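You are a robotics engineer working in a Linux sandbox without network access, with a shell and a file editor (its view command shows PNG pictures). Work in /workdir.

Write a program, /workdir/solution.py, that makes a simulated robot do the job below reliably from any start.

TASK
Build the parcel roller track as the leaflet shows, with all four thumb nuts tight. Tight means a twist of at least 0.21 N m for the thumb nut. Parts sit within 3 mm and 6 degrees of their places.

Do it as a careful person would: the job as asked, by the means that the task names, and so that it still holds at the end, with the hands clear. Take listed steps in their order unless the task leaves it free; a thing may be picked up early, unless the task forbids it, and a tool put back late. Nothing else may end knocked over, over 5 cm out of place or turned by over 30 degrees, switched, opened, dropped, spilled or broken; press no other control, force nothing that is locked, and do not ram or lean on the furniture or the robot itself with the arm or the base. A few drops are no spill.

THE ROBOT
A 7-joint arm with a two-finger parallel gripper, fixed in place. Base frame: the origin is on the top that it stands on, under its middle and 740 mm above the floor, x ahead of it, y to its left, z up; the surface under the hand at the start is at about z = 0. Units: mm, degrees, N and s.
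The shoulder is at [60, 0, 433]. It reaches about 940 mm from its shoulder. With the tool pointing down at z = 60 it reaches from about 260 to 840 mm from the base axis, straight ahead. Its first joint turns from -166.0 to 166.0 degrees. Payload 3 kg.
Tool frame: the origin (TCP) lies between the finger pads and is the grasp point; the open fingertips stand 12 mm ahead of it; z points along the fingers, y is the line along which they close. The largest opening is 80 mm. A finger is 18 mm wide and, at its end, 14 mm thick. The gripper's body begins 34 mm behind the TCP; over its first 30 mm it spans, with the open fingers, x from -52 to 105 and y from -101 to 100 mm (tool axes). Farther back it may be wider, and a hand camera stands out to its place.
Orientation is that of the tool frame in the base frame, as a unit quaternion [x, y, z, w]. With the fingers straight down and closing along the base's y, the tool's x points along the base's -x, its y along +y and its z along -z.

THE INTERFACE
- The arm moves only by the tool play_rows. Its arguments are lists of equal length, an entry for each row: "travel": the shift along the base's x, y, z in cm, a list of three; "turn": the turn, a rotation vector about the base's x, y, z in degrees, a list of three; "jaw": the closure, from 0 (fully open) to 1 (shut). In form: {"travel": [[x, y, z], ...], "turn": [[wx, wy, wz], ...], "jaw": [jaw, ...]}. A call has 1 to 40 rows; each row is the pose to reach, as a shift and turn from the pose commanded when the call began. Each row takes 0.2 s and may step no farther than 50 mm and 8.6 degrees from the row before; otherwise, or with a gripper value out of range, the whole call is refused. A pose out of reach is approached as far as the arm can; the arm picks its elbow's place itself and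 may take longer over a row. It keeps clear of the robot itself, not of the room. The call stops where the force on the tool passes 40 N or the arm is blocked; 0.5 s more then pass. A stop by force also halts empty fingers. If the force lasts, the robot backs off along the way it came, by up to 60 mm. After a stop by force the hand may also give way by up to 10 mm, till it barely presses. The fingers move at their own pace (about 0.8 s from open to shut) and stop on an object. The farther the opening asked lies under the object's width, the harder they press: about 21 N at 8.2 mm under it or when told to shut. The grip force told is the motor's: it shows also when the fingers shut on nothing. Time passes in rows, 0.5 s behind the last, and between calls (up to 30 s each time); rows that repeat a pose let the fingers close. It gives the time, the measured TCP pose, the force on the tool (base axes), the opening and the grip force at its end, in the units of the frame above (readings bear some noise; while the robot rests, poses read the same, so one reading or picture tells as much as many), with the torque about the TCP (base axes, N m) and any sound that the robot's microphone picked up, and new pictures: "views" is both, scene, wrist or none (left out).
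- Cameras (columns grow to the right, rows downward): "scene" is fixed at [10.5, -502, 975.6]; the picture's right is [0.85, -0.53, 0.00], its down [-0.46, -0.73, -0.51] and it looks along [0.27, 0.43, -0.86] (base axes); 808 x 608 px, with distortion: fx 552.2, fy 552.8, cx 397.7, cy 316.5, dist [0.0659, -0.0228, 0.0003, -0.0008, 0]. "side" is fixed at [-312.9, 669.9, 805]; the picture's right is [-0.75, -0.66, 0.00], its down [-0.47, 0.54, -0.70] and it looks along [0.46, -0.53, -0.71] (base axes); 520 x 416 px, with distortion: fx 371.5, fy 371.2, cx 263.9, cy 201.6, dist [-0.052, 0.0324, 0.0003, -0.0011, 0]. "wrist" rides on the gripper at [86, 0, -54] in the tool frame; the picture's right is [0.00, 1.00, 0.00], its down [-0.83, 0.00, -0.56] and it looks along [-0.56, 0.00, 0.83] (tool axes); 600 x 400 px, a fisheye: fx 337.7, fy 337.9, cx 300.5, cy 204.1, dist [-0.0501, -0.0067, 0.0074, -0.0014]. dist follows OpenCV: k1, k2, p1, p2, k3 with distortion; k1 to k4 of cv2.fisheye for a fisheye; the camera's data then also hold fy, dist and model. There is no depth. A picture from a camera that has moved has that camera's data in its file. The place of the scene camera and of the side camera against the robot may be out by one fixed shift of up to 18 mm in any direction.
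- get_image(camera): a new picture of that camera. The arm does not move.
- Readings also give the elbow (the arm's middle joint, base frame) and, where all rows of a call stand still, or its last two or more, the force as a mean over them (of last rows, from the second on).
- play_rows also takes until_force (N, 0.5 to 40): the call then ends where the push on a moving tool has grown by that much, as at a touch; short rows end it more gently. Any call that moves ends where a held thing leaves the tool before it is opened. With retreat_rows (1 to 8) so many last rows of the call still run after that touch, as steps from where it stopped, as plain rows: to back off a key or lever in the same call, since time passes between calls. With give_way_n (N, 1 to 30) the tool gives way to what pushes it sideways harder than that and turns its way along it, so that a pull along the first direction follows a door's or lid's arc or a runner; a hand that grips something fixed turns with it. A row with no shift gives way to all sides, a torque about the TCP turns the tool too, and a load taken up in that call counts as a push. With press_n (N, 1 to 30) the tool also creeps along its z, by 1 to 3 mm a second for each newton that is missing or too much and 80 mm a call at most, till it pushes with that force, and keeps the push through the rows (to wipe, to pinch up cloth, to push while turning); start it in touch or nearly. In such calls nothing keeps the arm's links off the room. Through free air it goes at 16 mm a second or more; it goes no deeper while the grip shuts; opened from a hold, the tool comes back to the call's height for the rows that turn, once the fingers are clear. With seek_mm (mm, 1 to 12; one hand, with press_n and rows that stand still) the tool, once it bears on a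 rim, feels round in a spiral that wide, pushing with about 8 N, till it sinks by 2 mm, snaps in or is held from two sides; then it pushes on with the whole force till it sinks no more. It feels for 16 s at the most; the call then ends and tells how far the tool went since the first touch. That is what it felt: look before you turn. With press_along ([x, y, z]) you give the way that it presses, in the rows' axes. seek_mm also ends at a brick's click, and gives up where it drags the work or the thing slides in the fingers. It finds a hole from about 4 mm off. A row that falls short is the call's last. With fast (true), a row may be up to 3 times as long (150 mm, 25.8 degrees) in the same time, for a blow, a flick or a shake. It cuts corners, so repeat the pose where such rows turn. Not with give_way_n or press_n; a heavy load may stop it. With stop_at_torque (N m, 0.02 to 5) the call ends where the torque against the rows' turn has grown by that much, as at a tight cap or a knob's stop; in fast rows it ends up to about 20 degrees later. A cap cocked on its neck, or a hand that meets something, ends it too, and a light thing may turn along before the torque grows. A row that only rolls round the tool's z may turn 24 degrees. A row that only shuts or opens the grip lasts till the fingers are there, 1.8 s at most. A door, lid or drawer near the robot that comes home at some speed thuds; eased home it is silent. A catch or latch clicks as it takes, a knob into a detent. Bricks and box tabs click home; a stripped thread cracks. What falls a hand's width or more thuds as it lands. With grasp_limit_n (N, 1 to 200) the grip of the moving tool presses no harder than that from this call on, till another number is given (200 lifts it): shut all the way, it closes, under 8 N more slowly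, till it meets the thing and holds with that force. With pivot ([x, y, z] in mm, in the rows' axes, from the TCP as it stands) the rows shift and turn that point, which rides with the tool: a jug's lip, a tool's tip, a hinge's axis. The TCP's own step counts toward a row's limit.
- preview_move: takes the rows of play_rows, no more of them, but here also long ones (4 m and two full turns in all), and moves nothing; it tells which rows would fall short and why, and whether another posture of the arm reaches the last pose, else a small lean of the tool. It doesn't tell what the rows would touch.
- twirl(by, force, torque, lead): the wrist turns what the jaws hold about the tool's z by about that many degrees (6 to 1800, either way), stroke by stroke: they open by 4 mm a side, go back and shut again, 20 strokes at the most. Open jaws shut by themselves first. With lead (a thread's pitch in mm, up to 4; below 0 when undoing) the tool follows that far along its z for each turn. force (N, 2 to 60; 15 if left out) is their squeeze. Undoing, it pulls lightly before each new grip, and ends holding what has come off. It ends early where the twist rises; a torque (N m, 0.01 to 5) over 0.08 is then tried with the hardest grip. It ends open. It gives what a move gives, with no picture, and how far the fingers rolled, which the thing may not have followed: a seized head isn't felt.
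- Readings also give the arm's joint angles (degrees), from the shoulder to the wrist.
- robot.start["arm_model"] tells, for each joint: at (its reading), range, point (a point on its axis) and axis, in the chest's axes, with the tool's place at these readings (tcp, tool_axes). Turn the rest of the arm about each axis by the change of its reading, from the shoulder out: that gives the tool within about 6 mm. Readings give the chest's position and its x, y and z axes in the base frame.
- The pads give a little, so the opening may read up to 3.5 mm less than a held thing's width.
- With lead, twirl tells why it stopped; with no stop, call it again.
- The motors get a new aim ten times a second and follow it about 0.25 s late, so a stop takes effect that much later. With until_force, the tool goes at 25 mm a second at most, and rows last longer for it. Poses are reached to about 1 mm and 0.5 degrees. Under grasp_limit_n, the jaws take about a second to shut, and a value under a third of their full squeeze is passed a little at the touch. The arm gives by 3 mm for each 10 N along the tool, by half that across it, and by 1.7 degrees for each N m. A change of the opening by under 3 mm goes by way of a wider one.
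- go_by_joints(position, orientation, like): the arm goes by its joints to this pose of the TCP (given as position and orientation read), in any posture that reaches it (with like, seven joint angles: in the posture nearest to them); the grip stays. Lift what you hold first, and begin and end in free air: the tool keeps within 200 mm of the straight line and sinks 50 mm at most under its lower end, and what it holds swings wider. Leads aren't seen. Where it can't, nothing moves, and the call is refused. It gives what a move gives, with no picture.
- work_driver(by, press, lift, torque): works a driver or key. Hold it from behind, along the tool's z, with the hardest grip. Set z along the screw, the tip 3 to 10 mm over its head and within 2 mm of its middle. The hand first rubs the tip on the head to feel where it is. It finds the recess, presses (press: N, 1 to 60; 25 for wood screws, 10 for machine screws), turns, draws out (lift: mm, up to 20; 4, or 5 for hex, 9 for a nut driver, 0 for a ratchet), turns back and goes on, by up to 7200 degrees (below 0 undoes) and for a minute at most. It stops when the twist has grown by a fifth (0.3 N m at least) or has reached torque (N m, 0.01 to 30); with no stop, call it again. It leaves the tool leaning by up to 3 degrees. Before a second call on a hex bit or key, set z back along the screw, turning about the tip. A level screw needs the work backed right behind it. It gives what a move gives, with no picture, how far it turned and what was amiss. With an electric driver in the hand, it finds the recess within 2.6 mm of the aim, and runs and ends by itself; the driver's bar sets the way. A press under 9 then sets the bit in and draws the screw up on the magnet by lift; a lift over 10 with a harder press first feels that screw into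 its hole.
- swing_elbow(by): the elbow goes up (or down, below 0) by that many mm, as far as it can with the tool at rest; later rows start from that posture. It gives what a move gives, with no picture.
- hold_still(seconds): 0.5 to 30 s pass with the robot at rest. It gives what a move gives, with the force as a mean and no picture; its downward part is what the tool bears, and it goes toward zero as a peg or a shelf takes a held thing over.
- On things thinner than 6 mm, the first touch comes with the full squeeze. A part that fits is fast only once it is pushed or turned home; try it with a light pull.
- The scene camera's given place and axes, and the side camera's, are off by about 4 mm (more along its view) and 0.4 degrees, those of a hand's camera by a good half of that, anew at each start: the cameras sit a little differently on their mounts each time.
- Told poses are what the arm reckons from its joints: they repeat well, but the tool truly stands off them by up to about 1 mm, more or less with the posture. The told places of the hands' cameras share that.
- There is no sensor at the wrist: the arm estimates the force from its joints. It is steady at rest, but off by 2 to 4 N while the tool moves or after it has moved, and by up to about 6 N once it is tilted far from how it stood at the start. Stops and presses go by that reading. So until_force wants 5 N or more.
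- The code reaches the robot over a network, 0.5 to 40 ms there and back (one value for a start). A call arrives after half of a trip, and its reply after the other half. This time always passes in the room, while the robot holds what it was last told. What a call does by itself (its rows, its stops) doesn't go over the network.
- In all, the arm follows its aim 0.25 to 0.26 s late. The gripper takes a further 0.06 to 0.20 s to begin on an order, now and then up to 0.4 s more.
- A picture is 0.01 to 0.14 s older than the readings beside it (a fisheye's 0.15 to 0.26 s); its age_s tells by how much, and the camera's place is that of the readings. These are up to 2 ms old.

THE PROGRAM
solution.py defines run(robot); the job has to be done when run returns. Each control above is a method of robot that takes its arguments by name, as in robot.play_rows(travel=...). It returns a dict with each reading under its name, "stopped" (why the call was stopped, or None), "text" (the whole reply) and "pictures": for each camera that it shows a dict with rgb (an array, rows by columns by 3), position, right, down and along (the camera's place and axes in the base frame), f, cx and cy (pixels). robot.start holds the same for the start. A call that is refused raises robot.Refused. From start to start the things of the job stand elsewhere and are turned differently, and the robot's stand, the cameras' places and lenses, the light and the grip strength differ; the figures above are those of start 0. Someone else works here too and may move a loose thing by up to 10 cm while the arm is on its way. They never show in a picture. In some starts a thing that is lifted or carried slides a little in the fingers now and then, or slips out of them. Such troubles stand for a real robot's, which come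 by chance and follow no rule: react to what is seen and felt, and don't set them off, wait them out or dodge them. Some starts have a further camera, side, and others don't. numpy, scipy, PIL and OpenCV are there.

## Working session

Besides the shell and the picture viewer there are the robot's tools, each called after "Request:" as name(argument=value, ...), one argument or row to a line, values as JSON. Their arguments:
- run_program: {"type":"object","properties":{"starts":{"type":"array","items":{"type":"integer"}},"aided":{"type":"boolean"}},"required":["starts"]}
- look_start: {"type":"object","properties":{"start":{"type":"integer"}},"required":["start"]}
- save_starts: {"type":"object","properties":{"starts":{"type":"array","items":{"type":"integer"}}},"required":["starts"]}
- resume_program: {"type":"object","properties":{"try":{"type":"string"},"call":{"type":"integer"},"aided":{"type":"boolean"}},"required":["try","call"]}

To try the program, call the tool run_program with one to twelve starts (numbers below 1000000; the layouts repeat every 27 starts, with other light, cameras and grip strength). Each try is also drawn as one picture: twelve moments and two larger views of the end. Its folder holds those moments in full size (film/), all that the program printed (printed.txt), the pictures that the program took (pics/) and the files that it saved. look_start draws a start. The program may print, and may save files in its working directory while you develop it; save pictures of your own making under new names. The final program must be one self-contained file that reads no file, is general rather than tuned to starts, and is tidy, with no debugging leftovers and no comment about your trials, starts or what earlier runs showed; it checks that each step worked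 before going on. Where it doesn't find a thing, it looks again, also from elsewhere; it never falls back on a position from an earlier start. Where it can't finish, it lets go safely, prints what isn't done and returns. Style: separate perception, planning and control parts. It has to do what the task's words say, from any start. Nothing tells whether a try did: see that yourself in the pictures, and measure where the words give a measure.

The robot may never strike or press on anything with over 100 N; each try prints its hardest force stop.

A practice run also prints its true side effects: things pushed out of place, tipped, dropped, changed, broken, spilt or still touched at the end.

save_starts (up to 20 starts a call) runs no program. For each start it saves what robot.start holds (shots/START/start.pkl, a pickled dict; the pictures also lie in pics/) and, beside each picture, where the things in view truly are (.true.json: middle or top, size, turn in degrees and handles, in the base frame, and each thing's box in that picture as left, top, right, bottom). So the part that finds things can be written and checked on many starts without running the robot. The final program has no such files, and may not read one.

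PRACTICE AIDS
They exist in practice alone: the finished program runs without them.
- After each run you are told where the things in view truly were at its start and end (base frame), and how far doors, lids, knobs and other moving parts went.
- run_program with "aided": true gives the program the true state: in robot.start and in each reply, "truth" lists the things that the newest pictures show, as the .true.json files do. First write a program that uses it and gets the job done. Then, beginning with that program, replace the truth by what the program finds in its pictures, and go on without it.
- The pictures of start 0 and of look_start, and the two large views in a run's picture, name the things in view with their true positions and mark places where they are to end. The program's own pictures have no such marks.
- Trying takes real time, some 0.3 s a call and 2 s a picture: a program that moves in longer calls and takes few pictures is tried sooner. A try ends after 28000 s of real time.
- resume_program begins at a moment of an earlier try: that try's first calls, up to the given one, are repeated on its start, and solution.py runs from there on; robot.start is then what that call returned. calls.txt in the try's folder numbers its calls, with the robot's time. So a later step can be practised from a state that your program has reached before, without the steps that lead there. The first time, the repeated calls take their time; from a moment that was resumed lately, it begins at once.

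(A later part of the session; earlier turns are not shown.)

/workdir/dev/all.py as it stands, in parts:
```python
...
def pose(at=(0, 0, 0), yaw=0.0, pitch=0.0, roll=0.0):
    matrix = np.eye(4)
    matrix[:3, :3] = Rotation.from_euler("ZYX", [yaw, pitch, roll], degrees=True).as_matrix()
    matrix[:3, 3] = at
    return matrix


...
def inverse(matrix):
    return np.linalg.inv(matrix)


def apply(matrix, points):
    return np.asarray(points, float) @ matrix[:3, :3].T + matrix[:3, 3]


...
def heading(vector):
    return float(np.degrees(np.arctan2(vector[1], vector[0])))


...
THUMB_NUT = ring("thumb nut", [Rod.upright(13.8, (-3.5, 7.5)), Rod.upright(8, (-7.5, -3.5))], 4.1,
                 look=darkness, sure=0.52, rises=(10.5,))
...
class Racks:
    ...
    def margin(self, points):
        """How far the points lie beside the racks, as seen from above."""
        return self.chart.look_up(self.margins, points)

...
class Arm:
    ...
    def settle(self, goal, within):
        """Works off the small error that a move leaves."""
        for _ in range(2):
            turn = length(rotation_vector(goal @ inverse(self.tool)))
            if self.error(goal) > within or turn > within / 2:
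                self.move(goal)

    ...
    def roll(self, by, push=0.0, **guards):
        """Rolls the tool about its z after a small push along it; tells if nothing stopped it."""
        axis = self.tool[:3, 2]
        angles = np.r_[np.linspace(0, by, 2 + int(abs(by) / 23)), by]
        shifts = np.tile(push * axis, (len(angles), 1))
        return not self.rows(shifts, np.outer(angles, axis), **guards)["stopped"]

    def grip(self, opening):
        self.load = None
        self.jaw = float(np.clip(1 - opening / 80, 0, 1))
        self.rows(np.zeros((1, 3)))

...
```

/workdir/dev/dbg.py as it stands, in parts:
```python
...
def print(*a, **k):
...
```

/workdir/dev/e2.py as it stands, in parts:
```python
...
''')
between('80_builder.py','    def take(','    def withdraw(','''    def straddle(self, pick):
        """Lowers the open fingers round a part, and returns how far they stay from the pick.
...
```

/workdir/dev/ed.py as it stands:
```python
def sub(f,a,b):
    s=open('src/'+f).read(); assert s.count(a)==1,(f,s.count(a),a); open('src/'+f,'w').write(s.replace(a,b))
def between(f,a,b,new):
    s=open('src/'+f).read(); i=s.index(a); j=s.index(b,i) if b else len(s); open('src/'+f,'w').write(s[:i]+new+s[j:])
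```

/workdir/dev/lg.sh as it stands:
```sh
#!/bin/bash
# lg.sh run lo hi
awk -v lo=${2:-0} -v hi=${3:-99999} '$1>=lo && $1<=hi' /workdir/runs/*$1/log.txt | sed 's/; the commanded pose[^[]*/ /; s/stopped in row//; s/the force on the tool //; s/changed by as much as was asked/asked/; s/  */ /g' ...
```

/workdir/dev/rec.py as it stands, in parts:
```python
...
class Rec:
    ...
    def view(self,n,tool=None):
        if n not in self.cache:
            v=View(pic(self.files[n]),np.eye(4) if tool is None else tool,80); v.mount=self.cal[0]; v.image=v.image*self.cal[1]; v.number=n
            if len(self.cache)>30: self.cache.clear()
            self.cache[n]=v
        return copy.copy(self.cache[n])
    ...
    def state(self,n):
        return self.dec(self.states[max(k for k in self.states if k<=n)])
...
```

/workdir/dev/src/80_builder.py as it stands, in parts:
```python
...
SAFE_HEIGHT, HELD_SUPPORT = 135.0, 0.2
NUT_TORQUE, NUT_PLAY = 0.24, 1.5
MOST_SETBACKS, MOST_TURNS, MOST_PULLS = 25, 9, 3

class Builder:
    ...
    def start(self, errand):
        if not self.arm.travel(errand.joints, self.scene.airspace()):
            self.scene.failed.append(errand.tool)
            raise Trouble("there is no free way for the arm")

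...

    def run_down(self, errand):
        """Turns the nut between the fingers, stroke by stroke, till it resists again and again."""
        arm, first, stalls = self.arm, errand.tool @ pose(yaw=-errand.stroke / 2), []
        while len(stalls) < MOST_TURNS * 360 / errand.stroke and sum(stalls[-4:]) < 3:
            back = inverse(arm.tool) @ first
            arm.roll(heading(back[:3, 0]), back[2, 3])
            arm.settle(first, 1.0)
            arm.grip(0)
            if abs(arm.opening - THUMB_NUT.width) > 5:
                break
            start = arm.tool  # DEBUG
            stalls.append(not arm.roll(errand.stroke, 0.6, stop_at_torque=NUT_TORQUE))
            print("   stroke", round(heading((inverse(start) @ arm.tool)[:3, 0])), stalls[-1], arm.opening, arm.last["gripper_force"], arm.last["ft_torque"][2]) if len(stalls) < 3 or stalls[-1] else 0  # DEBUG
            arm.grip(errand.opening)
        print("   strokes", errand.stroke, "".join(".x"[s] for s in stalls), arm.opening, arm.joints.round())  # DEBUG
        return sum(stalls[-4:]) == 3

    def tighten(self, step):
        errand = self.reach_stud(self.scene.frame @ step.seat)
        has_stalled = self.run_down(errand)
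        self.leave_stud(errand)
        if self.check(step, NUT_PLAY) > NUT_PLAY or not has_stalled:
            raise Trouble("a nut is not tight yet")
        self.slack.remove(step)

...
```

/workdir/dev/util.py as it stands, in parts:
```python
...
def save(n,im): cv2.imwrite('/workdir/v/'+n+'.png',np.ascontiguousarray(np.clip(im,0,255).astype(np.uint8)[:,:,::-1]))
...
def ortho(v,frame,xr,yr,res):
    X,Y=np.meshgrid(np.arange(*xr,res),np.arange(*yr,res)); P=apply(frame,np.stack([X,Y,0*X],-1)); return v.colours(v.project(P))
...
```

Request:
run_program(
  starts=[110,113,95,132],
  aided=true,
)

```text
start 110: the program ran to its end; ended at 2320 s after 1411 calls; force stops 0; side effects: none; picture: runs/042_start110/film.png
truly, at the start (base frame, mm): track frame middle [304.0, 156.0, 45.0], turned -91.0 degrees; steel roller middle [97.0, 322.0, 15.0], turned 7.0 degrees; steel roller middle [260.0, 450.0, 23.0], turned 0.0 degrees; steel roller middle [355.0, 693.0, 15.0], turned 78.0 degrees; steel roller middle [438.0, 267.0, 15.0], turned 177.0 degrees; brake roller middle [630.0, 504.0, 15.0], turned -7.0 degrees; steel roller middle [155.0, 331.0, 15.0], turned 0.0 degrees; brake roller middle [551.0, 451.0, 15.0], turned 0.0 degrees; end stop middle [335.0, 590.0, 33.0], turned -90.0 degrees; keeper bar middle [370.0, -92.0, 20.0], turned 0.0 degrees; guide rail middle [370.0, -176.0, 24.0], turned 0.0 degrees; keeper bar middle [370.0, -134.0, 20.0], turned 0.0 degrees; guide rail middle [370.0, -218.0, 24.0], turned 0.0 degrees; spacer middle [426.0, -3.0, 10.0], turned 100.0 degrees; spacer middle [595.0, -216.0, 10.0], turned 106.0 degrees; spacer middle [568.0, -269.0, 10.0], turned 56.0 degrees
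truly, at the end (base frame, mm): track frame middle [302.0, 155.0, 45.0], turned -90.0 degrees; steel roller middle [301.0, 86.0, 34.0], turned -90.0 degrees; steel roller middle [302.0, 253.0, 34.0], turned -90.0 degrees; steel roller middle [301.0, 169.0, 34.0], turned 90.0 degrees; steel roller middle [303.0, 212.0, 34.0], turned -90.0 degrees; brake roller middle [301.0, 43.0, 34.0], turned 90.0 degrees; steel roller middle [302.0, 295.0, 34.0], turned -90.0 degrees; brake roller middle [302.0, 128.0, 34.0], turned -90.0 degrees; end stop middle [302.0, 8.0, 55.0], turned -90.0 degrees; keeper bar middle [224.0, 155.0, 42.0], turned 90.0 degrees; guide rail middle [224.0, 155.0, 70.0], turned -90.0 degrees; keeper bar middle [380.0, 155.0, 42.0], turned 90.0 degrees; guide rail middle [380.0, 155.0, 70.0], turned 90.0 degrees; spacer middle [224.0, 327.0, 54.0], turned 36.0 degrees; spacer middle [379.0, -17.0, 54.0], turned -88.0 degrees; spacer middle [224.0, -17.0, 54.0], turned 99.0 degrees
199 Setback: something was in the way of the fingers at the steel roller.
246 Setback: the steel roller slipped out of the fingers.
271 Setback: something was in the way of the fingers at the steel roller.
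587 Setback: the spacer has to be gripped anew.
732 Setback: the guide rail slipped out of the fingers.
1411 The roller track is built and its four nuts are tight.
1411 ## robot 2320 s, real 3540 s, cpu 234 s

start 113: the program ran to its end; ended at 2088 s after 1264 calls; force stops 0; side effects: none; picture: runs/042_start113/film.png
truly, at the start (base frame, mm): track frame middle [252.0, 318.0, 45.0], turned -90.0 degrees; steel roller middle [17.0, 478.0, 15.0], turned -48.0 degrees; steel roller middle [159.0, 668.0, 22.0], turned -180.0 degrees; steel roller middle [260.0, 600.0, 23.0], turned 0.0 degrees; steel roller middle [310.0, 600.0, 23.0], turned 0.0 degrees; brake roller middle [556.0, 608.0, 15.0], turned 27.0 degrees; steel roller middle [360.0, 600.0, 23.0], turned 0.0 degrees; brake roller middle [460.0, 600.0, 23.0], turned 0.0 degrees; end stop middle [285.0, 740.0, 33.0], turned -90.0 degrees; keeper bar middle [320.0, 58.0, 20.0], turned 0.0 degrees; guide rail middle [320.0, -26.0, 24.0], turned 0.0 degrees; keeper bar middle [318.0, 16.0, 20.0], turned 2.0 degrees; guide rail middle [455.0, -72.0, 22.0], turned 0.0 degrees; spacer middle [190.0, -178.0, 18.0], turned -176.0 degrees; spacer middle [267.0, -214.0, 10.0], turned -31.0 degrees; spacer middle [490.0, -167.0, 10.0], turned 81.0 degrees
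truly, at the end (base frame, mm): track frame middle [270.0, 313.0, 45.0], turned -84.0 degrees; steel roller middle [256.0, 452.0, 34.0], turned -84.0 degrees; steel roller middle [265.0, 369.0, 34.0], turned 96.0 degrees; steel roller middle [278.0, 243.0, 34.0], turned -84.0 degrees; steel roller middle [269.0, 326.0, 34.0], turned -84.0 degrees; brake roller middle [282.0, 201.0, 34.0], turned -84.0 degrees; steel roller middle [261.0, 410.0, 34.0], turned -84.0 degrees; brake roller middle [274.0, 285.0, 34.0], turned 96.0 degrees; end stop middle [287.0, 166.0, 55.0], turned -84.0 degrees; keeper bar middle [348.0, 321.0, 42.0], turned 96.0 degrees; guide rail middle [348.0, 321.0, 70.0], turned -84.0 degrees; keeper bar middle [193.0, 304.0, 42.0], turned -84.0 degrees; guide rail middle [193.0, 304.0, 70.0], turned 96.0 degrees; spacer middle [366.0, 150.0, 54.0], turned -41.0 degrees; spacer middle [211.0, 133.0, 54.0], turned -96.0 degrees; spacer middle [330.0, 492.0, 54.0], turned 37.0 degrees
319 Setback: there is no free way for the arm.
1264 The roller track is built and its four nuts are tight.
1264 ## robot 2088 s, real 3158 s, cpu 188 s

start 95: the program ran to its end; ended at 2087 s after 1248 calls; force stops 3, the hardest at 40 N; side effects: none; picture: runs/042_start95/film.png
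truly, at the start (base frame, mm): track frame middle [346.0, 317.0, 45.0], turned -89.0 degrees; steel roller middle [75.0, 623.0, 15.0], turned 78.0 degrees; steel roller middle [148.0, 754.0, 15.0], turned 163.0 degrees; steel roller middle [17.0, 349.0, 15.0], turned -82.0 degrees; steel roller middle [360.0, 600.0, 23.0], turned 0.0 degrees; brake roller middle [460.0, 600.0, 23.0], turned 0.0 degrees; steel roller middle [410.0, 600.0, 23.0], turned 0.0 degrees; brake roller middle [578.0, 661.0, 15.0], turned 60.0 degrees; end stop middle [335.0, 740.0, 33.0], turned -90.0 degrees; keeper bar middle [370.0, 58.0, 20.0], turned 0.0 degrees; guide rail middle [370.0, -26.0, 24.0], turned 0.0 degrees; keeper bar middle [370.0, 16.0, 20.0], turned 0.0 degrees; guide rail middle [371.0, -65.0, 24.0], turned 0.0 degrees; spacer middle [334.0, -156.0, 18.0], turned -120.0 degrees; spacer middle [194.0, -157.0, 10.0], turned 23.0 degrees; spacer middle [274.0, -255.0, 10.0], turned -156.0 degrees
truly, at the end (base frame, mm): track frame middle [344.0, 318.0, 45.0], turned -89.0 degrees; steel roller middle [343.0, 458.0, 34.0], turned -89.0 degrees; steel roller middle [343.0, 416.0, 34.0], turned 91.0 degrees; steel roller middle [344.0, 374.0, 34.0], turned -89.0 degrees; steel roller middle [344.0, 331.0, 34.0], turned -89.0 degrees; brake roller middle [346.0, 290.0, 34.0], turned -89.0 degrees; steel roller middle [346.0, 247.0, 34.0], turned -89.0 degrees; brake roller middle [346.0, 205.0, 34.0], turned -89.0 degrees; end stop middle [346.0, 171.0, 55.0], turned 91.0 degrees; keeper bar middle [266.0, 316.0, 42.0], turned 91.0 degrees; guide rail middle [422.0, 318.0, 70.0], turned -89.0 degrees; keeper bar middle [422.0, 319.0, 42.0], turned -89.0 degrees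; guide rail middle [266.0, 316.0, 70.0], turned 91.0 degrees; spacer middle [420.0, 490.0, 54.0], turned 152.0 degrees; spacer middle [425.0, 146.0, 54.0], turned 133.0 degrees; spacer middle [269.0, 144.0, 54.0], turned 177.0 degrees
385 Setback: the fingers missed the spacer.
394 Setback: the spacer was not where it had been seen.
564 Setback: the guide rail slipped out of the fingers.
1018 Setback: a nut is not tight yet.
1093 Setback: the thumb nut does not come free.
1248 The roller track is built and its four nuts are tight.
1248 ## robot 2087 s, real 3165 s, cpu 207 s

start 132: the program ran to its end; ended at 2033 s after 1209 calls; force stops 0; side effects: none; picture: runs/042_start132/film.png
truly, at the start (base frame, mm): track frame middle [339.0, 345.0, 45.0], turned -86.0 degrees; steel roller middle [89.0, 594.0, 15.0], turned 109.0 degrees; steel roller middle [122.0, 404.0, 15.0], turned 172.0 degrees; steel roller middle [310.0, 650.0, 23.0], turned 0.0 degrees; steel roller middle [360.0, 650.0, 23.0], turned 0.0 degrees; brake roller middle [460.0, 650.0, 23.0], turned 0.0 degrees; steel roller middle [410.0, 650.0, 23.0], turned 0.0 degrees; brake roller middle [550.0, 656.0, 15.0], turned -1.0 degrees; end stop middle [335.0, 790.0, 33.0], turned -90.0 degrees; keeper bar middle [370.0, 108.0, 20.0], turned 0.0 degrees; guide rail middle [374.0, 15.0, 24.0], turned 0.0 degrees; keeper bar middle [366.0, 57.0, 20.0], turned -2.0 degrees; guide rail middle [432.0, -29.0, 24.0], turned 3.0 degrees; spacer middle [241.0, -225.0, 10.0], turned -54.0 degrees; spacer middle [299.0, -190.0, 10.0], turned -96.0 degrees; spacer middle [259.0, -144.0, 18.0], turned 42.0 degrees
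truly, at the end (base frame, mm): track frame middle [338.0, 344.0, 45.0], turned -85.0 degrees; steel roller middle [334.0, 400.0, 34.0], turned 95.0 degrees; steel roller middle [327.0, 484.0, 34.0], turned 94.0 degrees; steel roller middle [330.0, 442.0, 34.0], turned -86.0 degrees; steel roller middle [337.0, 358.0, 34.0], turned -85.0 degrees; brake roller middle [340.0, 316.0, 34.0], turned -85.0 degrees; steel roller middle [344.0, 275.0, 34.0], turned -85.0 degrees; brake roller middle [347.0, 232.0, 34.0], turned 95.0 degrees; end stop middle [349.0, 197.0, 55.0], turned 95.0 degrees; keeper bar middle [260.0, 337.0, 42.0], turned 95.0 degrees; guide rail middle [415.0, 349.0, 70.0], turned 95.0 degrees; keeper bar middle [416.0, 350.0, 42.0], turned -85.0 degrees; guide rail middle [260.0, 337.0, 70.0], turned 95.0 degrees; spacer middle [274.0, 166.0, 54.0], turned -101.0 degrees; spacer middle [402.0, 521.0, 54.0], turned 100.0 degrees; spacer middle [430.0, 178.0, 54.0], turned 157.0 degrees
137 Setback: something was in the way of the fingers at the brake roller.
158 Setback: something was in the way of the fingers at the brake roller.
1043 Setback: the thumb nut was not where it had been seen.
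1050 Setback: the thumb nut lies otherwise than planned for.
1209 The roller track is built and its four nuts are tight.
1209 ## robot 2033 s, real 3027 s, cpu 242 s
```

```bash
cd /workdir/dev; ./lg.sh 042_start95 905 1250 150 | grep -v " frame \| gauge "; grep -h "strokes" /workdir/runs/042_start{110,113,132}/log.txt
```

```text
 908 1549 see [ 535.5 -214.5 6.5 -0.1 0. 0. ] [ 0. 0.5 -1.4] 0.71 0.71 0
 908 1549 pick 4 [-0. 10.5 0. ] 0 37 [-24. 34. -0. 129. 0. 17. 36.]
 912 1558 see [ 535.5 -215. 7.4 -0.1 0. 0. ] [-0. -0.4 0.9] 0.69 0.69 0
 915 1565 miss [ 0.1 0.2 -0.2]
 916 1566 gap 26.7
 918 1569 place 3 8 [ 41. 21. -16. 151. -148. -11. -77.]
 924 1579 held [0.7 0. 0.2 0. 0.2 0. ] 0.78
 927 1586 wiggled to -5.4
 928 1587 held [ 0.1 0. -0.1 0. 0.6 0. ] 0.78
 928 1587 ends [0.5 0.5]
 938 1602 seat [-0.4 0.5 7.3 0. 0. 0. ] 0.68
 938 1602 stud 120 [ 25. 20. 19. 151. 146. -12. -44.]
 948 1622 stroke 120 False 25.6 24.3 0.23
 952 1629 stroke 120 False 27.3 23.7 0.13
 993 1695 stroke 31 True 27.1 24.0 0.22
1002 1709 stroke 66 True 27.1 23.9 0.16
1007 1716 stroke 105 True 25.4 23.9 0.11
1008 1717 strokes 120 ...........x.xx 35.5 [ 47. 25. 4. 154. 125. -2. 31.]
1016 1726 seat [-0.3 0. 1.7 0. 0. -0. ] 0.69
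1018 1729 seat again [-0.3 0.1 1.6 0. 0. -0. ] 0.68
1018 1729 Setback: a nut is not tight yet.
1019 1730 stud 120 [ 25. 20. 19. 151. 146. -12. -44.]
1029 1749 stroke 63 True 26.9 23.6 0.19
1033 1755 stroke 120 False 27.1 24.5 0.15
1051 1785 stroke 1 True 26.7 23.8 0.14
1061 1799 stroke 1 True 26.0 24.2 0.44
1066 1804 stroke 2 True 26.0 24.1 0.38
1067 1805 strokes 120 x....x.xx 35.1 [ 72. 25. -16. 158. 112. 7. -53.]
1078 1821 seat [ 0.5 0.8 -0.7 0. 0. 0. ] 0.69
1078 1821 thumb nut [172. 78. 83.5]
1081 1826 see [ 437.4 -191.7 14.5 -0.1 -0. 0. ] [-0.4 0.4 -1.1] 0.68 0.68 0
1081 1826 pick 2 [-0. 10.5 0. ] 0 37 [-27. 25. 0. 148. -1. 7. -26.]
1084 1833 see [ 437.4 -192.1 15.5 -0.1 -0. 0. ] [ 0.1 -0.4 1. ] 0.67 0.68 0
1089 1844 miss [ 1.1 -0.4 0.3]
1090 1845 gap 26.9
1091 1846 stop: 2: passed its limit at 40 N (the readings are from after the stop); the c [ 439.6 -187.6 28.3]
1093 1848 Setback: the thumb nut does not come free.
1099 1857 search [(array([ 441.1, -187.1, 13.8, 0. , 0. , 0. ]), 0.69)]
1099 1857 thumb nut [172. 78. 83.5]
1101 1860 see [ 440.7 -187. 14.7 0. 0. 0. ] [-0.5 0.1 0.9] 0.64 0.64 0
1101 1860 pick 1 [-0. 10.5 0. ] 0 37 [-26. 25. -0. 148. 0. 7. -66.]
1104 1867 see [ 440.9 -187.2 15.4 0. 0. 0. ] [ 0.2 -0.3 0.7] 0.65 0.67 0
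1107 1876 stop: 13: asked [ 441. -187. 30.3]
1107 1876 miss [ 0.2 -0.1 4.4]
1109 1878 stop: 4: passed its limit at 40 N (the readings are from after the stop); the c [ 439.5 -185.5 29.8]
1109 1878 miss [ 0. -0.2 3.9]
1110 1879 stop: 1: passed its limit at 40 N (the readings are from after the stop); the c [ 439.9 -185.7 30.3]
1110 1879 gap 26.9
1112 1882 place 1 8 [ 31. 17. -6. 155. 13. 8. 102.]
1116 1889 held [ 0.6 -0.1 -0.4 -0. 0.8 -0. ] 0.66
1121 1898 wiggled to -5.3
1122 1898 held [-0. -0. 0. 0. -0.1 0. ] 0.66
1122 1898 ends [0.8 0.8]
1130 1911 seat [-0.1 1.2 7.4 0. 0. -0. ] 0.69
1130 1911 stud 120 [ 22. 17. 0. 155. -0. 8. 22.]
1139 1926 stroke 121 False 27.3 24.0 0.2
1145 1934 stroke 45 True 26.9 23.8 0.31
1173 1976 stroke 51 True 27.3 24.2 0.18
1187 1997 stroke 73 True 27.1 24.5 0.2
1192 2005 stroke 110 True 27.1 23.8 0.17
1224 2054 stroke 25 True 27.1 24.5 0.16
1232 2065 stroke 103 True 26.2 23.6 0.23
1236 2070 stroke 12 True 25.4 24.5 0.25
1237 2072 strokes 120 .x.....x..xx......x.xx 35.5 [ 18. 26. 1. 152. -15. 2. -15.]
1247 2086 seat [-0.7 0.9 -0.1 0. 0. -0. ] 0.62
1248 2087 The roller track is built and its four nuts are tight.
1248 2087 ## robot 2087 s, real 3165 s, cpu 207 s
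 900  1562    strokes 120 ..x...............xxx 35.3 [ 61.  25.  -0. 156. -10.  -1.   4.]
1044  1789    strokes 120 ..............x...xxx 35.0 [ 33.  30.   8. 141. -23.  10. -10.]
1259  2086    strokes 60 .x......x...........................xxx 34.7 [ -36.   23.   11.  165. -148.    9.  -70.]
1400  2303    strokes 120 .......x..........xxx 35.3 [ -3.  24. -11. 160. -51.  -6. -65.]
 803  1383    strokes 120 ..................xxx 35.3 [ 68.  32.   6. 135. -13.  13.  26.]
 942  1593    strokes 120 ..................xxx 34.7 [ 42.  40.  17. 120. -28.  24.  -9.]
1112  1846    strokes 120 ........................xxx 35.0 [   4.   24.   15.  162. -132.    8.  -89.]
1253  2073    strokes 120 ..................xxx 35.3 [ 26.  24.  -2. 161. -11.  -5. -13.]
 734  1281    strokes 120 ..................xxx 35.2 [ 53.  38.  14. 124. -24.  21.   3.]
 879  1505    strokes 120 ..................xxx 35.2 [ 41.  46.  15. 106. -22.  30.  -4.]
1025  1736    strokes 120 ..................xxx 35.2 [   5.   25.   13.  157. -107.    6.  -72.]
1201  2025    strokes 120 ..................xxx 35.2 [ 19.  27.   3. 149. -18.   4. -17.]
```

View /workdir/runs/042_start95/film.png

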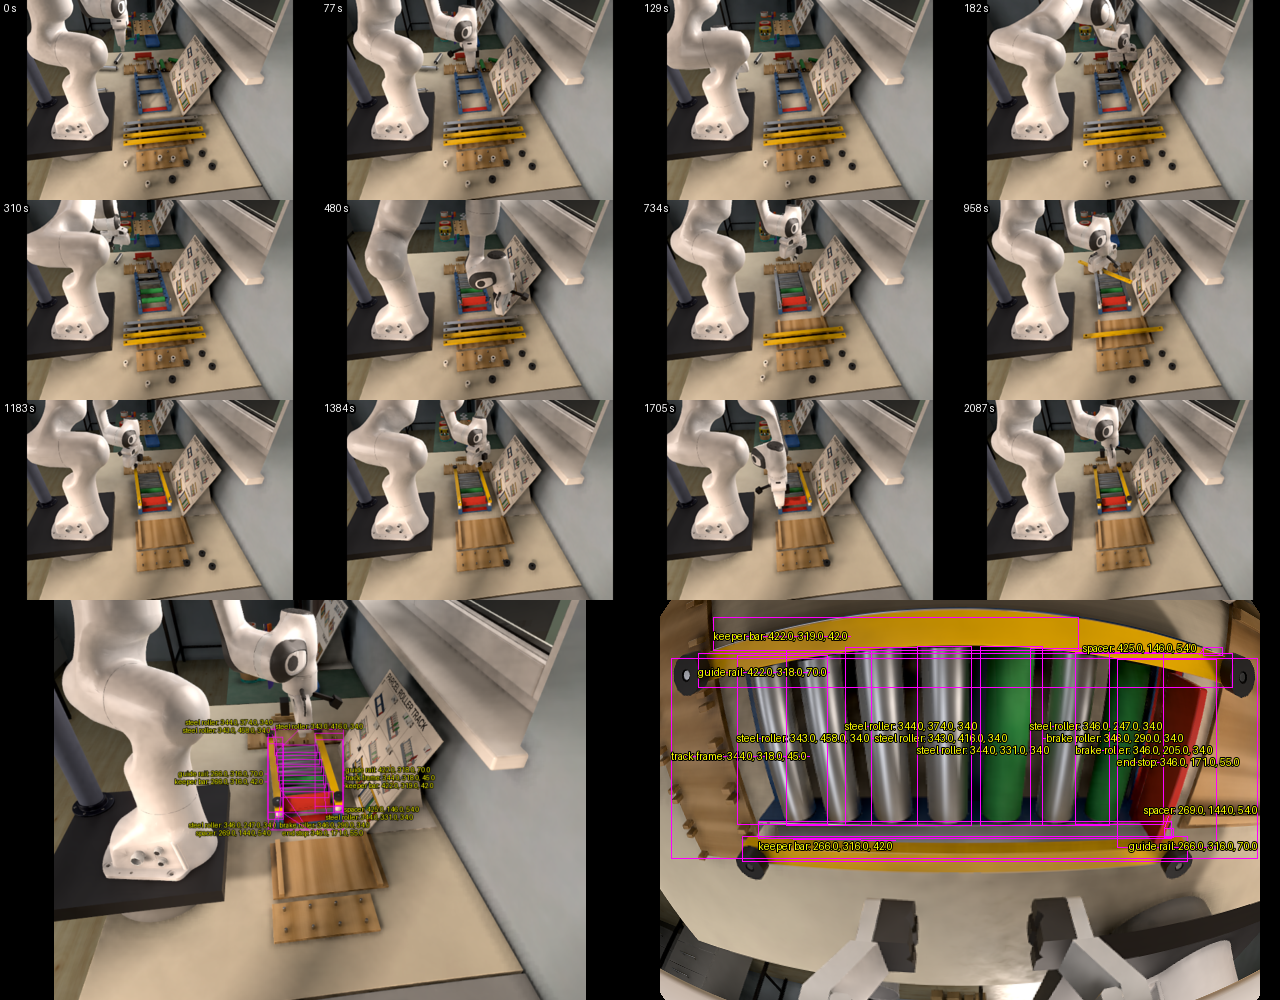

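```bash
cd /workdir/runs; for d in 042_start*; do echo $d; grep -h " stroke\| stud " $d/log.txt | awk '{if($3=="stud") printf "\n  stud %s:",$4; else if($3=="stroke") printf " %s%s(%s)",$4,($5=="True"?"x":""),$8; else printf " | %s",$5}'; echo; done; sed -n 1222,1238p 042_start95/calls.txt | cut -c1-330
```

```text
042_start110

  stud 120: 120(0.15) 120(0.07) 96x(0.1) 46x(-0.02) 12x(0.05) 24x(-0.07) | ..x...............xxx
  stud 120: 120(0.03) 120(0.12) 51x(0.2) 92x(-0.09) 26x(0.15) 3x(0.01) | ..............x...xxx
  stud 60: 60(-0.03) 60x(0.25) 60x(0.35) 36x(-0.11) 18x(0.19) 2x(0.03) | .x......x...........................xxx
  stud 120: 120(0.13) 120(0.03) 120x(0.23) 42x(-0.02) 18x(-0.15) 2x(-0.22) | .......x..........xxx
042_start113

  stud 120:
  stud 120: 120(-0.03) 120(-0.18) 35x(-0.27) 4x(-0.11) 45x(0.05) | ..................xxx
  stud 120: 120(-0.06) 120(-0.07) 21x(-0.14) 33x(-0.07) 1x(0.01) | ..................xxx
  stud 120: 91(-0.04) 91(-0.06) 25x(-0.32) 41x(-0.03) 0x(-0.12) | ........................xxx
  stud 120: 120(-0.08) 120(-0.04) 17x(-0.08) 23x(-0.35) 28x(-0.17) | ..................xxx
042_start132

  stud 120: 120(0.0) 120(-0.1) 39x(-0.14) 5x(0.11) 6x(-0.18) | ..................xxx
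  stud 120: 120(-0.03) 120(0.02) 37x(-0.3) 5x(-0.1) 0x(-0.13) | ..................xxx
  stud 120: 120(-0.08) 120(0.0) 28x(-0.11) 2x(-0.01) 28x(-0.44) | ..................xxx
  stud 120: 121(-0.08) 120(-0.03) 37x(-0.18) 2x(-0.18) 5x(-0.17) | ..................xxx
042_start95

  stud 120: 73x(-0.06) 121(0.31) 109x(0.25) 99x(0.02) 101x(0.19) 120x(0.34) 23x(0.0) 4x(0.2) | x....x..x.x......x.xx
  stud 120: 120(0.16) 120(0.07) 105x(0.33) 12x(0.21) 19x(0.26) 16x(-0.08) 2x(0.05) | .........xx........xx.x
  stud 120: 120(0.23) 120(0.13) 31x(0.22) 66x(0.16) 105x(0.11) | ...........x.xx
  stud 120: 63x(0.19) 120(0.15) 1x(0.14) 1x(0.44) 2x(0.38) | x....x.xx
  stud 120: 121(0.2) 45x(0.31) 51x(0.18) 73x(0.2) 110x(0.17) 25x(0.16) 103x(0.23) 12x(0.25) | .x.....x..xx......x.xx
1222 2051.4 s play_rows
1223 2052.3 s play_rows
1224 2053.5 s play_rows
1225 2054.4 s play_rows
1226 2055.7 s play_rows
1227 2056.6 s play_rows
1228 2058.7 s play_rows
1229 2059.8 s play_rows
1230 2061.9 s play_rows
1231 2063.0 s play_rows
1232 2065.0 s play_rows
1233 2066.4 s play_rows
1234 2068.3 s play_rows
1235 2069.4 s play_rows
1236 2070.5 s play_rows
1237 2071.9 s play_rows
1238 2072.6 s play_rows
```

```bash
cd /workdir/dev; python3 - <<'E'
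from ed import *
between('80_builder.py','''    def run_down(self, errand):''','''    def tighten(self''','''    def run_down(self, errand):
        """Turns the nut between the fingers till stroke after stroke stalls right at its start."""
        arm, first, stalls = self.arm, errand.tool @ pose(yaw=-errand.stroke / 2), []
        while len(stalls) < MOST_TURNS * 360 / errand.stroke:
            back = inverse(arm.tool) @ first
            arm.roll(heading(back[:3, 0]), back[2, 3])
            arm.settle(first, 1.0)
            arm.grip(0)
            if abs(arm.opening - THUMB_NUT.width) > 5:
                break
            has_stopped = not arm.roll(errand.stroke, 0.6, stop_at_torque=NUT_TORQUE)
            turned = heading((inverse(first) @ arm.tool)[:3, 0])
            stalls.append(has_stopped and turned < STALL_ANGLE)
            print("   stroke", round(turned), has_stopped, arm.opening, arm.last["gripper_force"], arm.last["ft_torque"][2]) if len(stalls) < 3 or has_stopped or any(stalls[-3:]) else 0  # DEBUG
            arm.grip(errand.opening)
            if sum(stalls[-5:]) == 4:
                print("   strokes", errand.stroke, "".join(".x"[int(s)] for s in stalls), arm.opening, arm.joints.round())  # DEBUG
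                return True
        print("   strokes", errand.stroke, "".join(".x"[int(s)] for s in stalls), arm.opening, arm.joints.round())  # DEBUG
        return False

''')
sub('80_builder.py','NUT_TORQUE, NUT_PLAY = 0.24, 1.5','NUT_TORQUE, STALL_ANGLE, NUT_PLAY = 0.24, 50.0, 1.5')
sub('80_builder.py','MOST_PULLS = 25, 9, 3','MOST_PULLS = 25, 11, 3')
E
for r in 042_start110 042_start113 042_start132 042_start95; do grep -A3 " strokes" ../runs/$r/log.txt | grep seat | awk '{printf "%s ", $0; print ""}' | sed 's/.*seat//' | tr -d '\n'; echo; done; ./lg.sh 042_start110 178 300 140 | grep -v " frame \| gauge "; ./lg.sh 042_start110 545 612 140 | grep -v " frame \| gauge "
```

```text
 [-0.4  0.4  0.5  0.  -0.  -0. ] 0.53  [-0.1  0.3 -0.   0.  -0.  -0. ] 0.59  [-0.1  0.8 -0.2  0.   0.   0. ] 0.66  [ 0.1  0.3 -0.6  0.   0.  -0. ] 0.63 
 [ 0.2 -1.4  0.2  0.  -0.   0. ] 0.68  [ 0.9  0.7  0.4  0.  -0.  -0. ] 0.66  [0.4 0.4 0.2 0.  0.  0. ] 0.7  [ 0.6  0.5  0.   0.  -0.   0. ] 0.66 
 [-0.6  0.2 -0.4  0.  -0.  -0. ] 0.64  [-0.3  0.3 -0.3  0.  -0.   0. ] 0.6  [-0.1  0.4 -0.2  0.   0.   0. ] 0.65  [ 0.2 -0.  -0.1  0.  -0.  -0. ] 0.66 
 [-0.2  0.5  0.   0.  -0.  -0. ] 0.61  [-0.3  0.9 -0.2  0.   0.   0. ] 0.65  [-0.3  0.   1.7  0.   0.  -0. ] 0.69  again [-0.3  0.1  1.6  0.   0.  -0. ] 0.68  [ 0.5  0.8 -0.7  0.   0.   0. ] 0.69  [-0.7  0.9 -0.1  0.   0.  -0. ] 0.62 
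 178 371 held [ 0.1 0. 0.1 0. -0.2 -0. ] 0.5
 178 371 ends [-0.1 -0.2]
 183 377 seat [-0.4 -0.8 0.2 0.1 0.5 0. ] 0.64
 183 377 steel roller [-14. 0. 34.]
 186 383 see [ 97.4 320.5 14.7 96.9 -0.8 -0. ] [ 0.4 0.3 -1. ] 0.57 0.57 0
 186 383 pick 12 [-0. 4. 0.] 1 36 [ 83. 22. 1. 165. 0. -7. -14.]
 189 387 see [ 97.5 320.6 14.7 96.6 -0.2 -0. ] [0.1 0.1 0.1] 0.55 0.55 0
 192 391 miss [-0.3 -0.1 23.1]
 194 393 miss [ 0.8 -0.4 22.1]
 196 395 miss [-0.1 0.1 21.9]
 199 398 Setback: something was in the way of the fingers at the steel roller.
 201 401 steel roller [-14. 0. 34.]
 204 408 see [355.8 692.8 14.6 168.5 0.6 0.1] [ 1.5 5.3 -1.3] 0.64 0.64 0
 204 408 pick 12 [-0. 4. 0.] 1 36 [ 69. 65. -3. 66. 3. 49. -102.]
 207 412 see [356. 692.5 14.4 168.4 -0.1 0.1] [ 0.1 -0.3 -0.2] 0.56 0.52 0
 212 419 miss [ 0.3 0.2 -0.3]
 213 420 gap 29.1
 215 423 place 11 17.5 [ 48. 25. -21. 144. -146. -16. -4.]
 222 432 held [-0.3 -0.1 -0.1 0.1 0.5 0. ] 0.48
 225 438 held [-0.1 -0. 0.1 0. 0. 0. ] 0.56
 225 438 ends [ 0.1 -0.3]
 232 448 seat [-0.2 -0.5 -1.4 -0.1 1. -0. ] 0.56
 232 448 steel roller [70. 0. 34.]
 235 453 see [ 98.2 320.1 14.4 97. -1. -0. ] [ 0.7 -0.5 -0.3] 0.57 0.57 0
 235 453 pick 13 [-0. 4. 0.] 1 36 [ 82. 22. 1. 165. -0. -8. -194.]
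 240 464 see [ 98. 320.7 14.9 96.5 0.7 -0. ] [-0.2 0.6 0.4] 0.52 0.52 0
 243 470 miss [ 0.3 -0.7 0.3]
 244 471 gap 29.4
 246 474 stop: 5: the held thing left the tool [ 98.1 318.6 98.5]
 246 474 Setback: the steel roller slipped out of the fingers.
 255 490 search [(array([ 97.4, 320.8, 12.5, 97. , 0.3, 0. ]), 0.5)]
 255 490 steel roller [70. 0. 34.]
 258 498 see [ 97.6 320.3 15. 97.2 -0.3 0. ] [ 0.2 -0.5 2.5] 0.57 0.57 0
 258 498 pick 12 [-0. 4. 0.] 0 36 [ 83. 22. 0. 165. 0. -7. -14.]
 261 504 see [ 97.5 320.6 15.5 96.9 0.5 0. ] [-0.1 0.3 0.5] 0.53 0.53 0
 264 508 miss [-0.4 0. 19.7]
 266 510 miss [ 0.6 -0.1 19.9]
 268 513 miss [-0.1 -0.1 18.3]
 271 516 Setback: something was in the way of the fingers at the steel roller.
 273 518 steel roller [70. 0. 34.]
 275 524 see [ 97.3 320.1 14.6 97.3 -0.7 0. ] [-0.2 -0.4 -0.8] 0.58 0.58 0
 275 524 pick 14 [-22. 4. 0.] 1 36 [ 84. 22. 1. 162. 1. -5. -194.]
 280 535 see [ 97.4 320.5 14.8 96.9 0.5 0. ] [0.1 0.4 0.1] 0.52 0.51 0
 283 540 miss [-0.5 -0.2 0.1]
 284 541 gap 29.4
 286 544 place 11 17.5 [ 6. 23. 21. 147. 144. -14. 61.]
 292 556 held [-0.3 -0. -2.3 0.2 5.1 0. ] 0.46
 292 556 place 11 17.5 [ 29. 26. -19. 143. -151. -20. -16.]
 545 984 place 7 2 [ -1. 19. 10. 154. 158. -23. -179.]
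 548 989 refused [ 15. 10. 6. 157. 78. 5. -72.] [ 8. 15. 7. 155. 118. -8. -126.]
 553 996 held [-0.2 0. -0.1 -0. -0.1 -0. ] 0.7
 562 1011 place 7 2 [ -1. 19. 10. 154. 158. -23. -179.]
 565 1016 refused [ 3. 11. 18. 157. 77. 6. -61.] [ 1. 15. 13. 155. 118. -9. -121.]
 570 1023 held [-0. -0. -0. -0. 0. -0.] 0.69
 574 1032 wiggled to -4.5
 587 1050 Setback: the spacer has to be gripped anew.
 587 1050 set down [126.1 494.5 19.8] 15
 599 1069 search [(array([126.2, 494.5, 9.2, 0. , -0. , -0. ]), 0.59)]
 599 1069 spacer [172. -78. 54.]
 601 1074 see [126.6 494.7 10.3 0. 0. -0. ] [0.3 0.2 1.1] 0.64 0.64 0
 601 1074 pick 9 [ 0. 11. 0.] 0 27 [ 83. 31. -0. 134. 0. 14. 82.]
 604 1080 see [126.5 494.8 9.8 -0. -0. -0. ] [-0.1 0.1 -0.6] 0.57 0.55 0
 607 1087 miss [-0. -0.4 0.7]
 608 1088 gap 17.1
 610 1091 place 8 32 [ 9. 12. 1. 167. 149. -0. 72.]
```

```bash
cd /workdir/dev; ./lg.sh 042_start113 300 345 140 | grep -v " frame \| gauge "; echo; ./lg.sh 042_start132 118 185 140 | grep -v " frame \| gauge "; echo; ./lg.sh 042_start132 1036 1065 140 | grep -v " frame \| gauge "; echo;  ./lg.sh 042_start95 372 405 140 | grep -v " frame \| gauge "; grep -h sound ../runs/042*/log.txt
```

```text
 307 530 see [319.3 58.4 20.8 0.1 -0.5 -0. ] [-0.5 0.3 0.9] 0.63 0.53 0
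 307 530 pick 7 [-0. 4. 0.] 1 25 [ 31. 22. 0. 157. 111. -0. -80.]
 312 540 see [319.7 58.1 20.9 -0. 0.2 0. ] [ 0.5 -0.3 0.1] 0.61 0.66 0
 315 545 miss [ 0.2 0.2 -0.1]
 316 546 gap 18.6
 319 550 place 2 22 [ 67. 17. -0. 164. -2. -1. -26.]
 319 550 Setback: there is no free way for the arm.
 320 555 set down [ 75.1 741.9 11.9] 0
 337 584 search [(array([ 76.7, 742.8, 2.3, 15.5, 0.3, 0. ]), 0.57)]
 337 584 keeper bar [ 0. -78. 42.]

 120 221 seat [-0.6 0.3 -0.5 -0.2 -0.2 -0. ] 0.49
 120 221 brake roller [112. 0. 34.]
 123 227 see [549.8 655.4 15.1 88.6 -0.5 -0. ] [ 1. 0.3 -1.2] 0.57 0.57 0
 123 227 pick 14 [ 0. 7.5 -12. ] 17 36 [ 31. 74. 35. 64. -55. 39. -191.]
 127 235 see [549.6 655.6 14.9 88.5 -0.1 -0. ] [-0.2 0.3 -0.2] 0.49 0.52 0
 130 240 stop: 13: asked [547.1 654.6 28.1]
 130 240 miss [-0.2 -0.3 6. ]
 132 243 stop: 5: asked [550.2 654.7 28.2]
 132 243 miss [-0.2 -1.4 5.4]
 134 245 stop: 5: asked [545.9 655. 27.9]
 134 245 miss [-0.6 -1.1 6. ]
 137 248 Setback: something was in the way of the fingers at the brake roller.
 139 251 brake roller [112. 0. 34.]
 144 263 see [550. 655.4 14.5 88.3 -0.9 -0. ] [ 0.4 -0.2 -0.4] 0.5 0.5 0
 144 263 pick 18 [22. 7.5 0. ] 18 36 [ 46. 69. 15. 62. -41. 45. -190.]
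 148 272 see [549.9 655.8 14.7 88.5 -0. -0. ] [-0.1 0.4 0.2] 0.51 0.63 0
 151 278 stop: 12: asked [544.7 633.2 29.6]
 151 278 miss [ 0.7 -0.2 8.1]
 153 280 stop: 4: asked [547.6 634.2 29.6]
 153 280 miss [-0.3 -0.9 7.2]
 155 282 stop: 4: asked [542.7 633.9 29.6]
 155 282 miss [ 0.1 -0.3 8.7]
 158 285 Setback: something was in the way of the fingers at the brake roller.
 160 288 brake roller [112. 0. 34.]
 163 306 see [550. 655.3 14.5 88.5 -0.8 -0. ] [ 0.1 -0.4 -0.2] 0.49 0.49 0
 163 306 pick 30 [-22. 11. -24.] 27 36 [ 30. 74. 32. 68. -50. 22. -194.]
 169 322 see [550. 655.3 14.7 88.6 -0.5 -0. ] [-0. 0. 0.2] 0.46 0.49 0
 172 327 stop: 12: asked [548.3 675.5 29.2]
 172 327 miss [ 0.2 -0.8 3.9]
 173 328 gap 28.9
 175 331 place 2 4 [ 35. 16. 2. 149. 20. 37. 14.]
 180 340 held [ 0.2 0. -0.1 -0.2 -0.4 0. ] 0.47
 183 350 wiggled to -4.3
 185 351 held [-0. -0. -0.1 -0.1 -0.1 0. ] 0.46
 185 351 ends [-0.4 0.3]

1036 1752 seat [-0.1 0.4 -0.2 0. 0. 0. ] 0.65
1036 1752 thumb nut [172. 78. 83.5]
1039 1758 see [ 423.7 -152.9 7.6 -0.5 -14.9 -6.4] [ 1.3 -0.1 0.8] 0.41 0.41 1
1043 1765 search [(array([ 423.7, -152.5, 9.3, -2.6, -15.2, 13.6]), 0.52)]
1043 1765 Setback: the thumb nut was not where it had been seen.
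1044 1768 thumb nut [172. 78. 83.5]
1046 1772 see [ 423.5 -154.2 13.4 0.7 -4.3 19.4] [-0.2 -1.7 4.1] 0.54 0.54 1
1046 1772 pick 3 [-0. 10.5 15. ] 7 37 [-38. 25. 11. 149. -3. 13. 92.]
1050 1783 see [ 422.9 -151.8 11.1 0.6 -0.5 45.5] [-0.7 2.4 -2.3] 0.58 0.64 1
1050 1783 Setback: the thumb nut lies otherwise than planned for.
1052 1790 thumb nut [172. 78. 83.5]
1054 1799 see [ 423.4 -152.1 10.3 0.5 -0.6 45.2] [ 0.5 -0.3 -0.8] 0.66 0.66 1
1054 1799 pick 7 [-0. 10.5 38. ] 9 37 [-35. 26. 9. 146. 1. 17. 68.]
1057 1807 see [ 423. -152. 11. 0.6 -0.5 45.7] [-0.5 0.1 0.7] 0.6 0.6 1
1060 1814 miss [0.6 0.1 0.2]
1061 1815 gap 26.1
1063 1818 place 0 8 [ 32. 30. -1. 127. -16. 60. -191.]

 374 664 see [ 274.1 -254.6 10.8 -0.1 -0. 0. ] [ 0.8 -0.3 -1. ] 0.66 0.66 0
 374 664 pick 2 [ 0. 11. 0.] 0 27 [ -50. 21. 0. 163. 1. -4. -150.]
 378 673 see [ 274.2 -254.9 10. -0.1 -0. 0. ] [ 0.1 -0.4 -0.8] 0.64 0.63 0
 381 680 miss [ 0.1 -0.1 -0.1]
 382 681 gap 0.0
 385 684 Setback: the fingers missed the spacer.
 387 687 spacer [-172. 78. 54.]
 389 693 see [ 281.8 -254.9 14.7 -0.1 -0. 0. ] [7.7 0. 4.6] 0.0 0.12 0
 394 702 search [(array([ 181.4, -219.1, 8.9, -0. , 0. , -0. ]), 0.59)]
 394 702 Setback: the spacer was not where it had been seen.
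 395 703 spacer [-172. 78. 54.]
 397 710 see [ 333.1 -155.9 19.1 -0.1 0. -0. ] [-0.5 0.2 0.8] 0.73 0.73 0
 397 710 pick 2 [ 0. 11. 0.] 0 27 [-30. 18. -0. 167. -0. -5. -70.]
 400 716 see [ 333.3 -156. 18.6 -0.1 0. -0. ] [ 0.3 -0.1 -0.5] 0.71 0.7 0
 403 724 miss [-0. 0.2 0.5]
 404 725 gap 16.2
 732  1288    sound heard: thud
```

```bash
cd /workdir/dev; ./lg.sh 042_start110 553 587 200; ./lg.sh 042_start110 610 632 140;  cat > t76.py <<'E'
from rec import *
r=Rec('042_start132'); sc,todo,_,_,_=r.state(123)
ims=[]
for n in (123,127):
    v=r.view(n,r.tools[n][0]); fr=pose((550,655,8))
    im=ortho(v,fr,(-70,70),(-100,100),0.25)
    X,Y=np.meshgrid(np.arange(-70,70,.25),np.arange(-100,100,.25)); m=sc.racks.margin(apply(fr,np.stack([X,Y,0*X],-1)))
    im[np.abs(m)<0.2]=(255,0,255); im[:,::40]=im[:,::40]*.7; ims.append(im)
save('a',np.hstack(ims))
E
OMP_NUM_THREADS=1 python3 t76.py
```

```text
 553 996 held [-0.2 0. -0.1 -0. -0.1 -0. ] 0.7
 553 996 frame 3.0 0.51
 562 1011 gauge [-0.3 -0.2 0. ] 0.54
 562 1011 place 7 2 [ -1. 19. 10. 154. 158. -23. -179.]
 565 1016 refused [ 3. 11. 18. 157. 77. 6. -61.] [ 1. 15. 13. 155. 118. -9. -121.]
 570 1023 held [-0. -0. -0. -0. 0. -0.] 0.69
 574 1032 wiggled to -4.5
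 587 1050 gauge [-0.1 0.2 0. ] 0.54
 587 1050 Setback: the spacer has to be gripped anew.
 587 1050 set down [126.1 494.5 19.8] 15
 610 1091 place 8 32 [ 9. 12. 1. 167. 149. -0. 72.]
 616 1100 held [-0.3 -0. 0.3 -0. 0.4 -0. ] 0.7
 616 1100 frame 2.3 0.44
 621 1109 wiggled to -5.6
 623 1111 held [-0.1 -0. 0.1 -0. 0.2 -0. ] 0.6
 623 1111 ends [0.4 0.4]
 630 1120 frame 0.4 0.57
 630 1120 seat [-0.5 2. 0.6 0. 0. -0. ] 0.46
 630 1120 spacer [172. 78. 54.]
```

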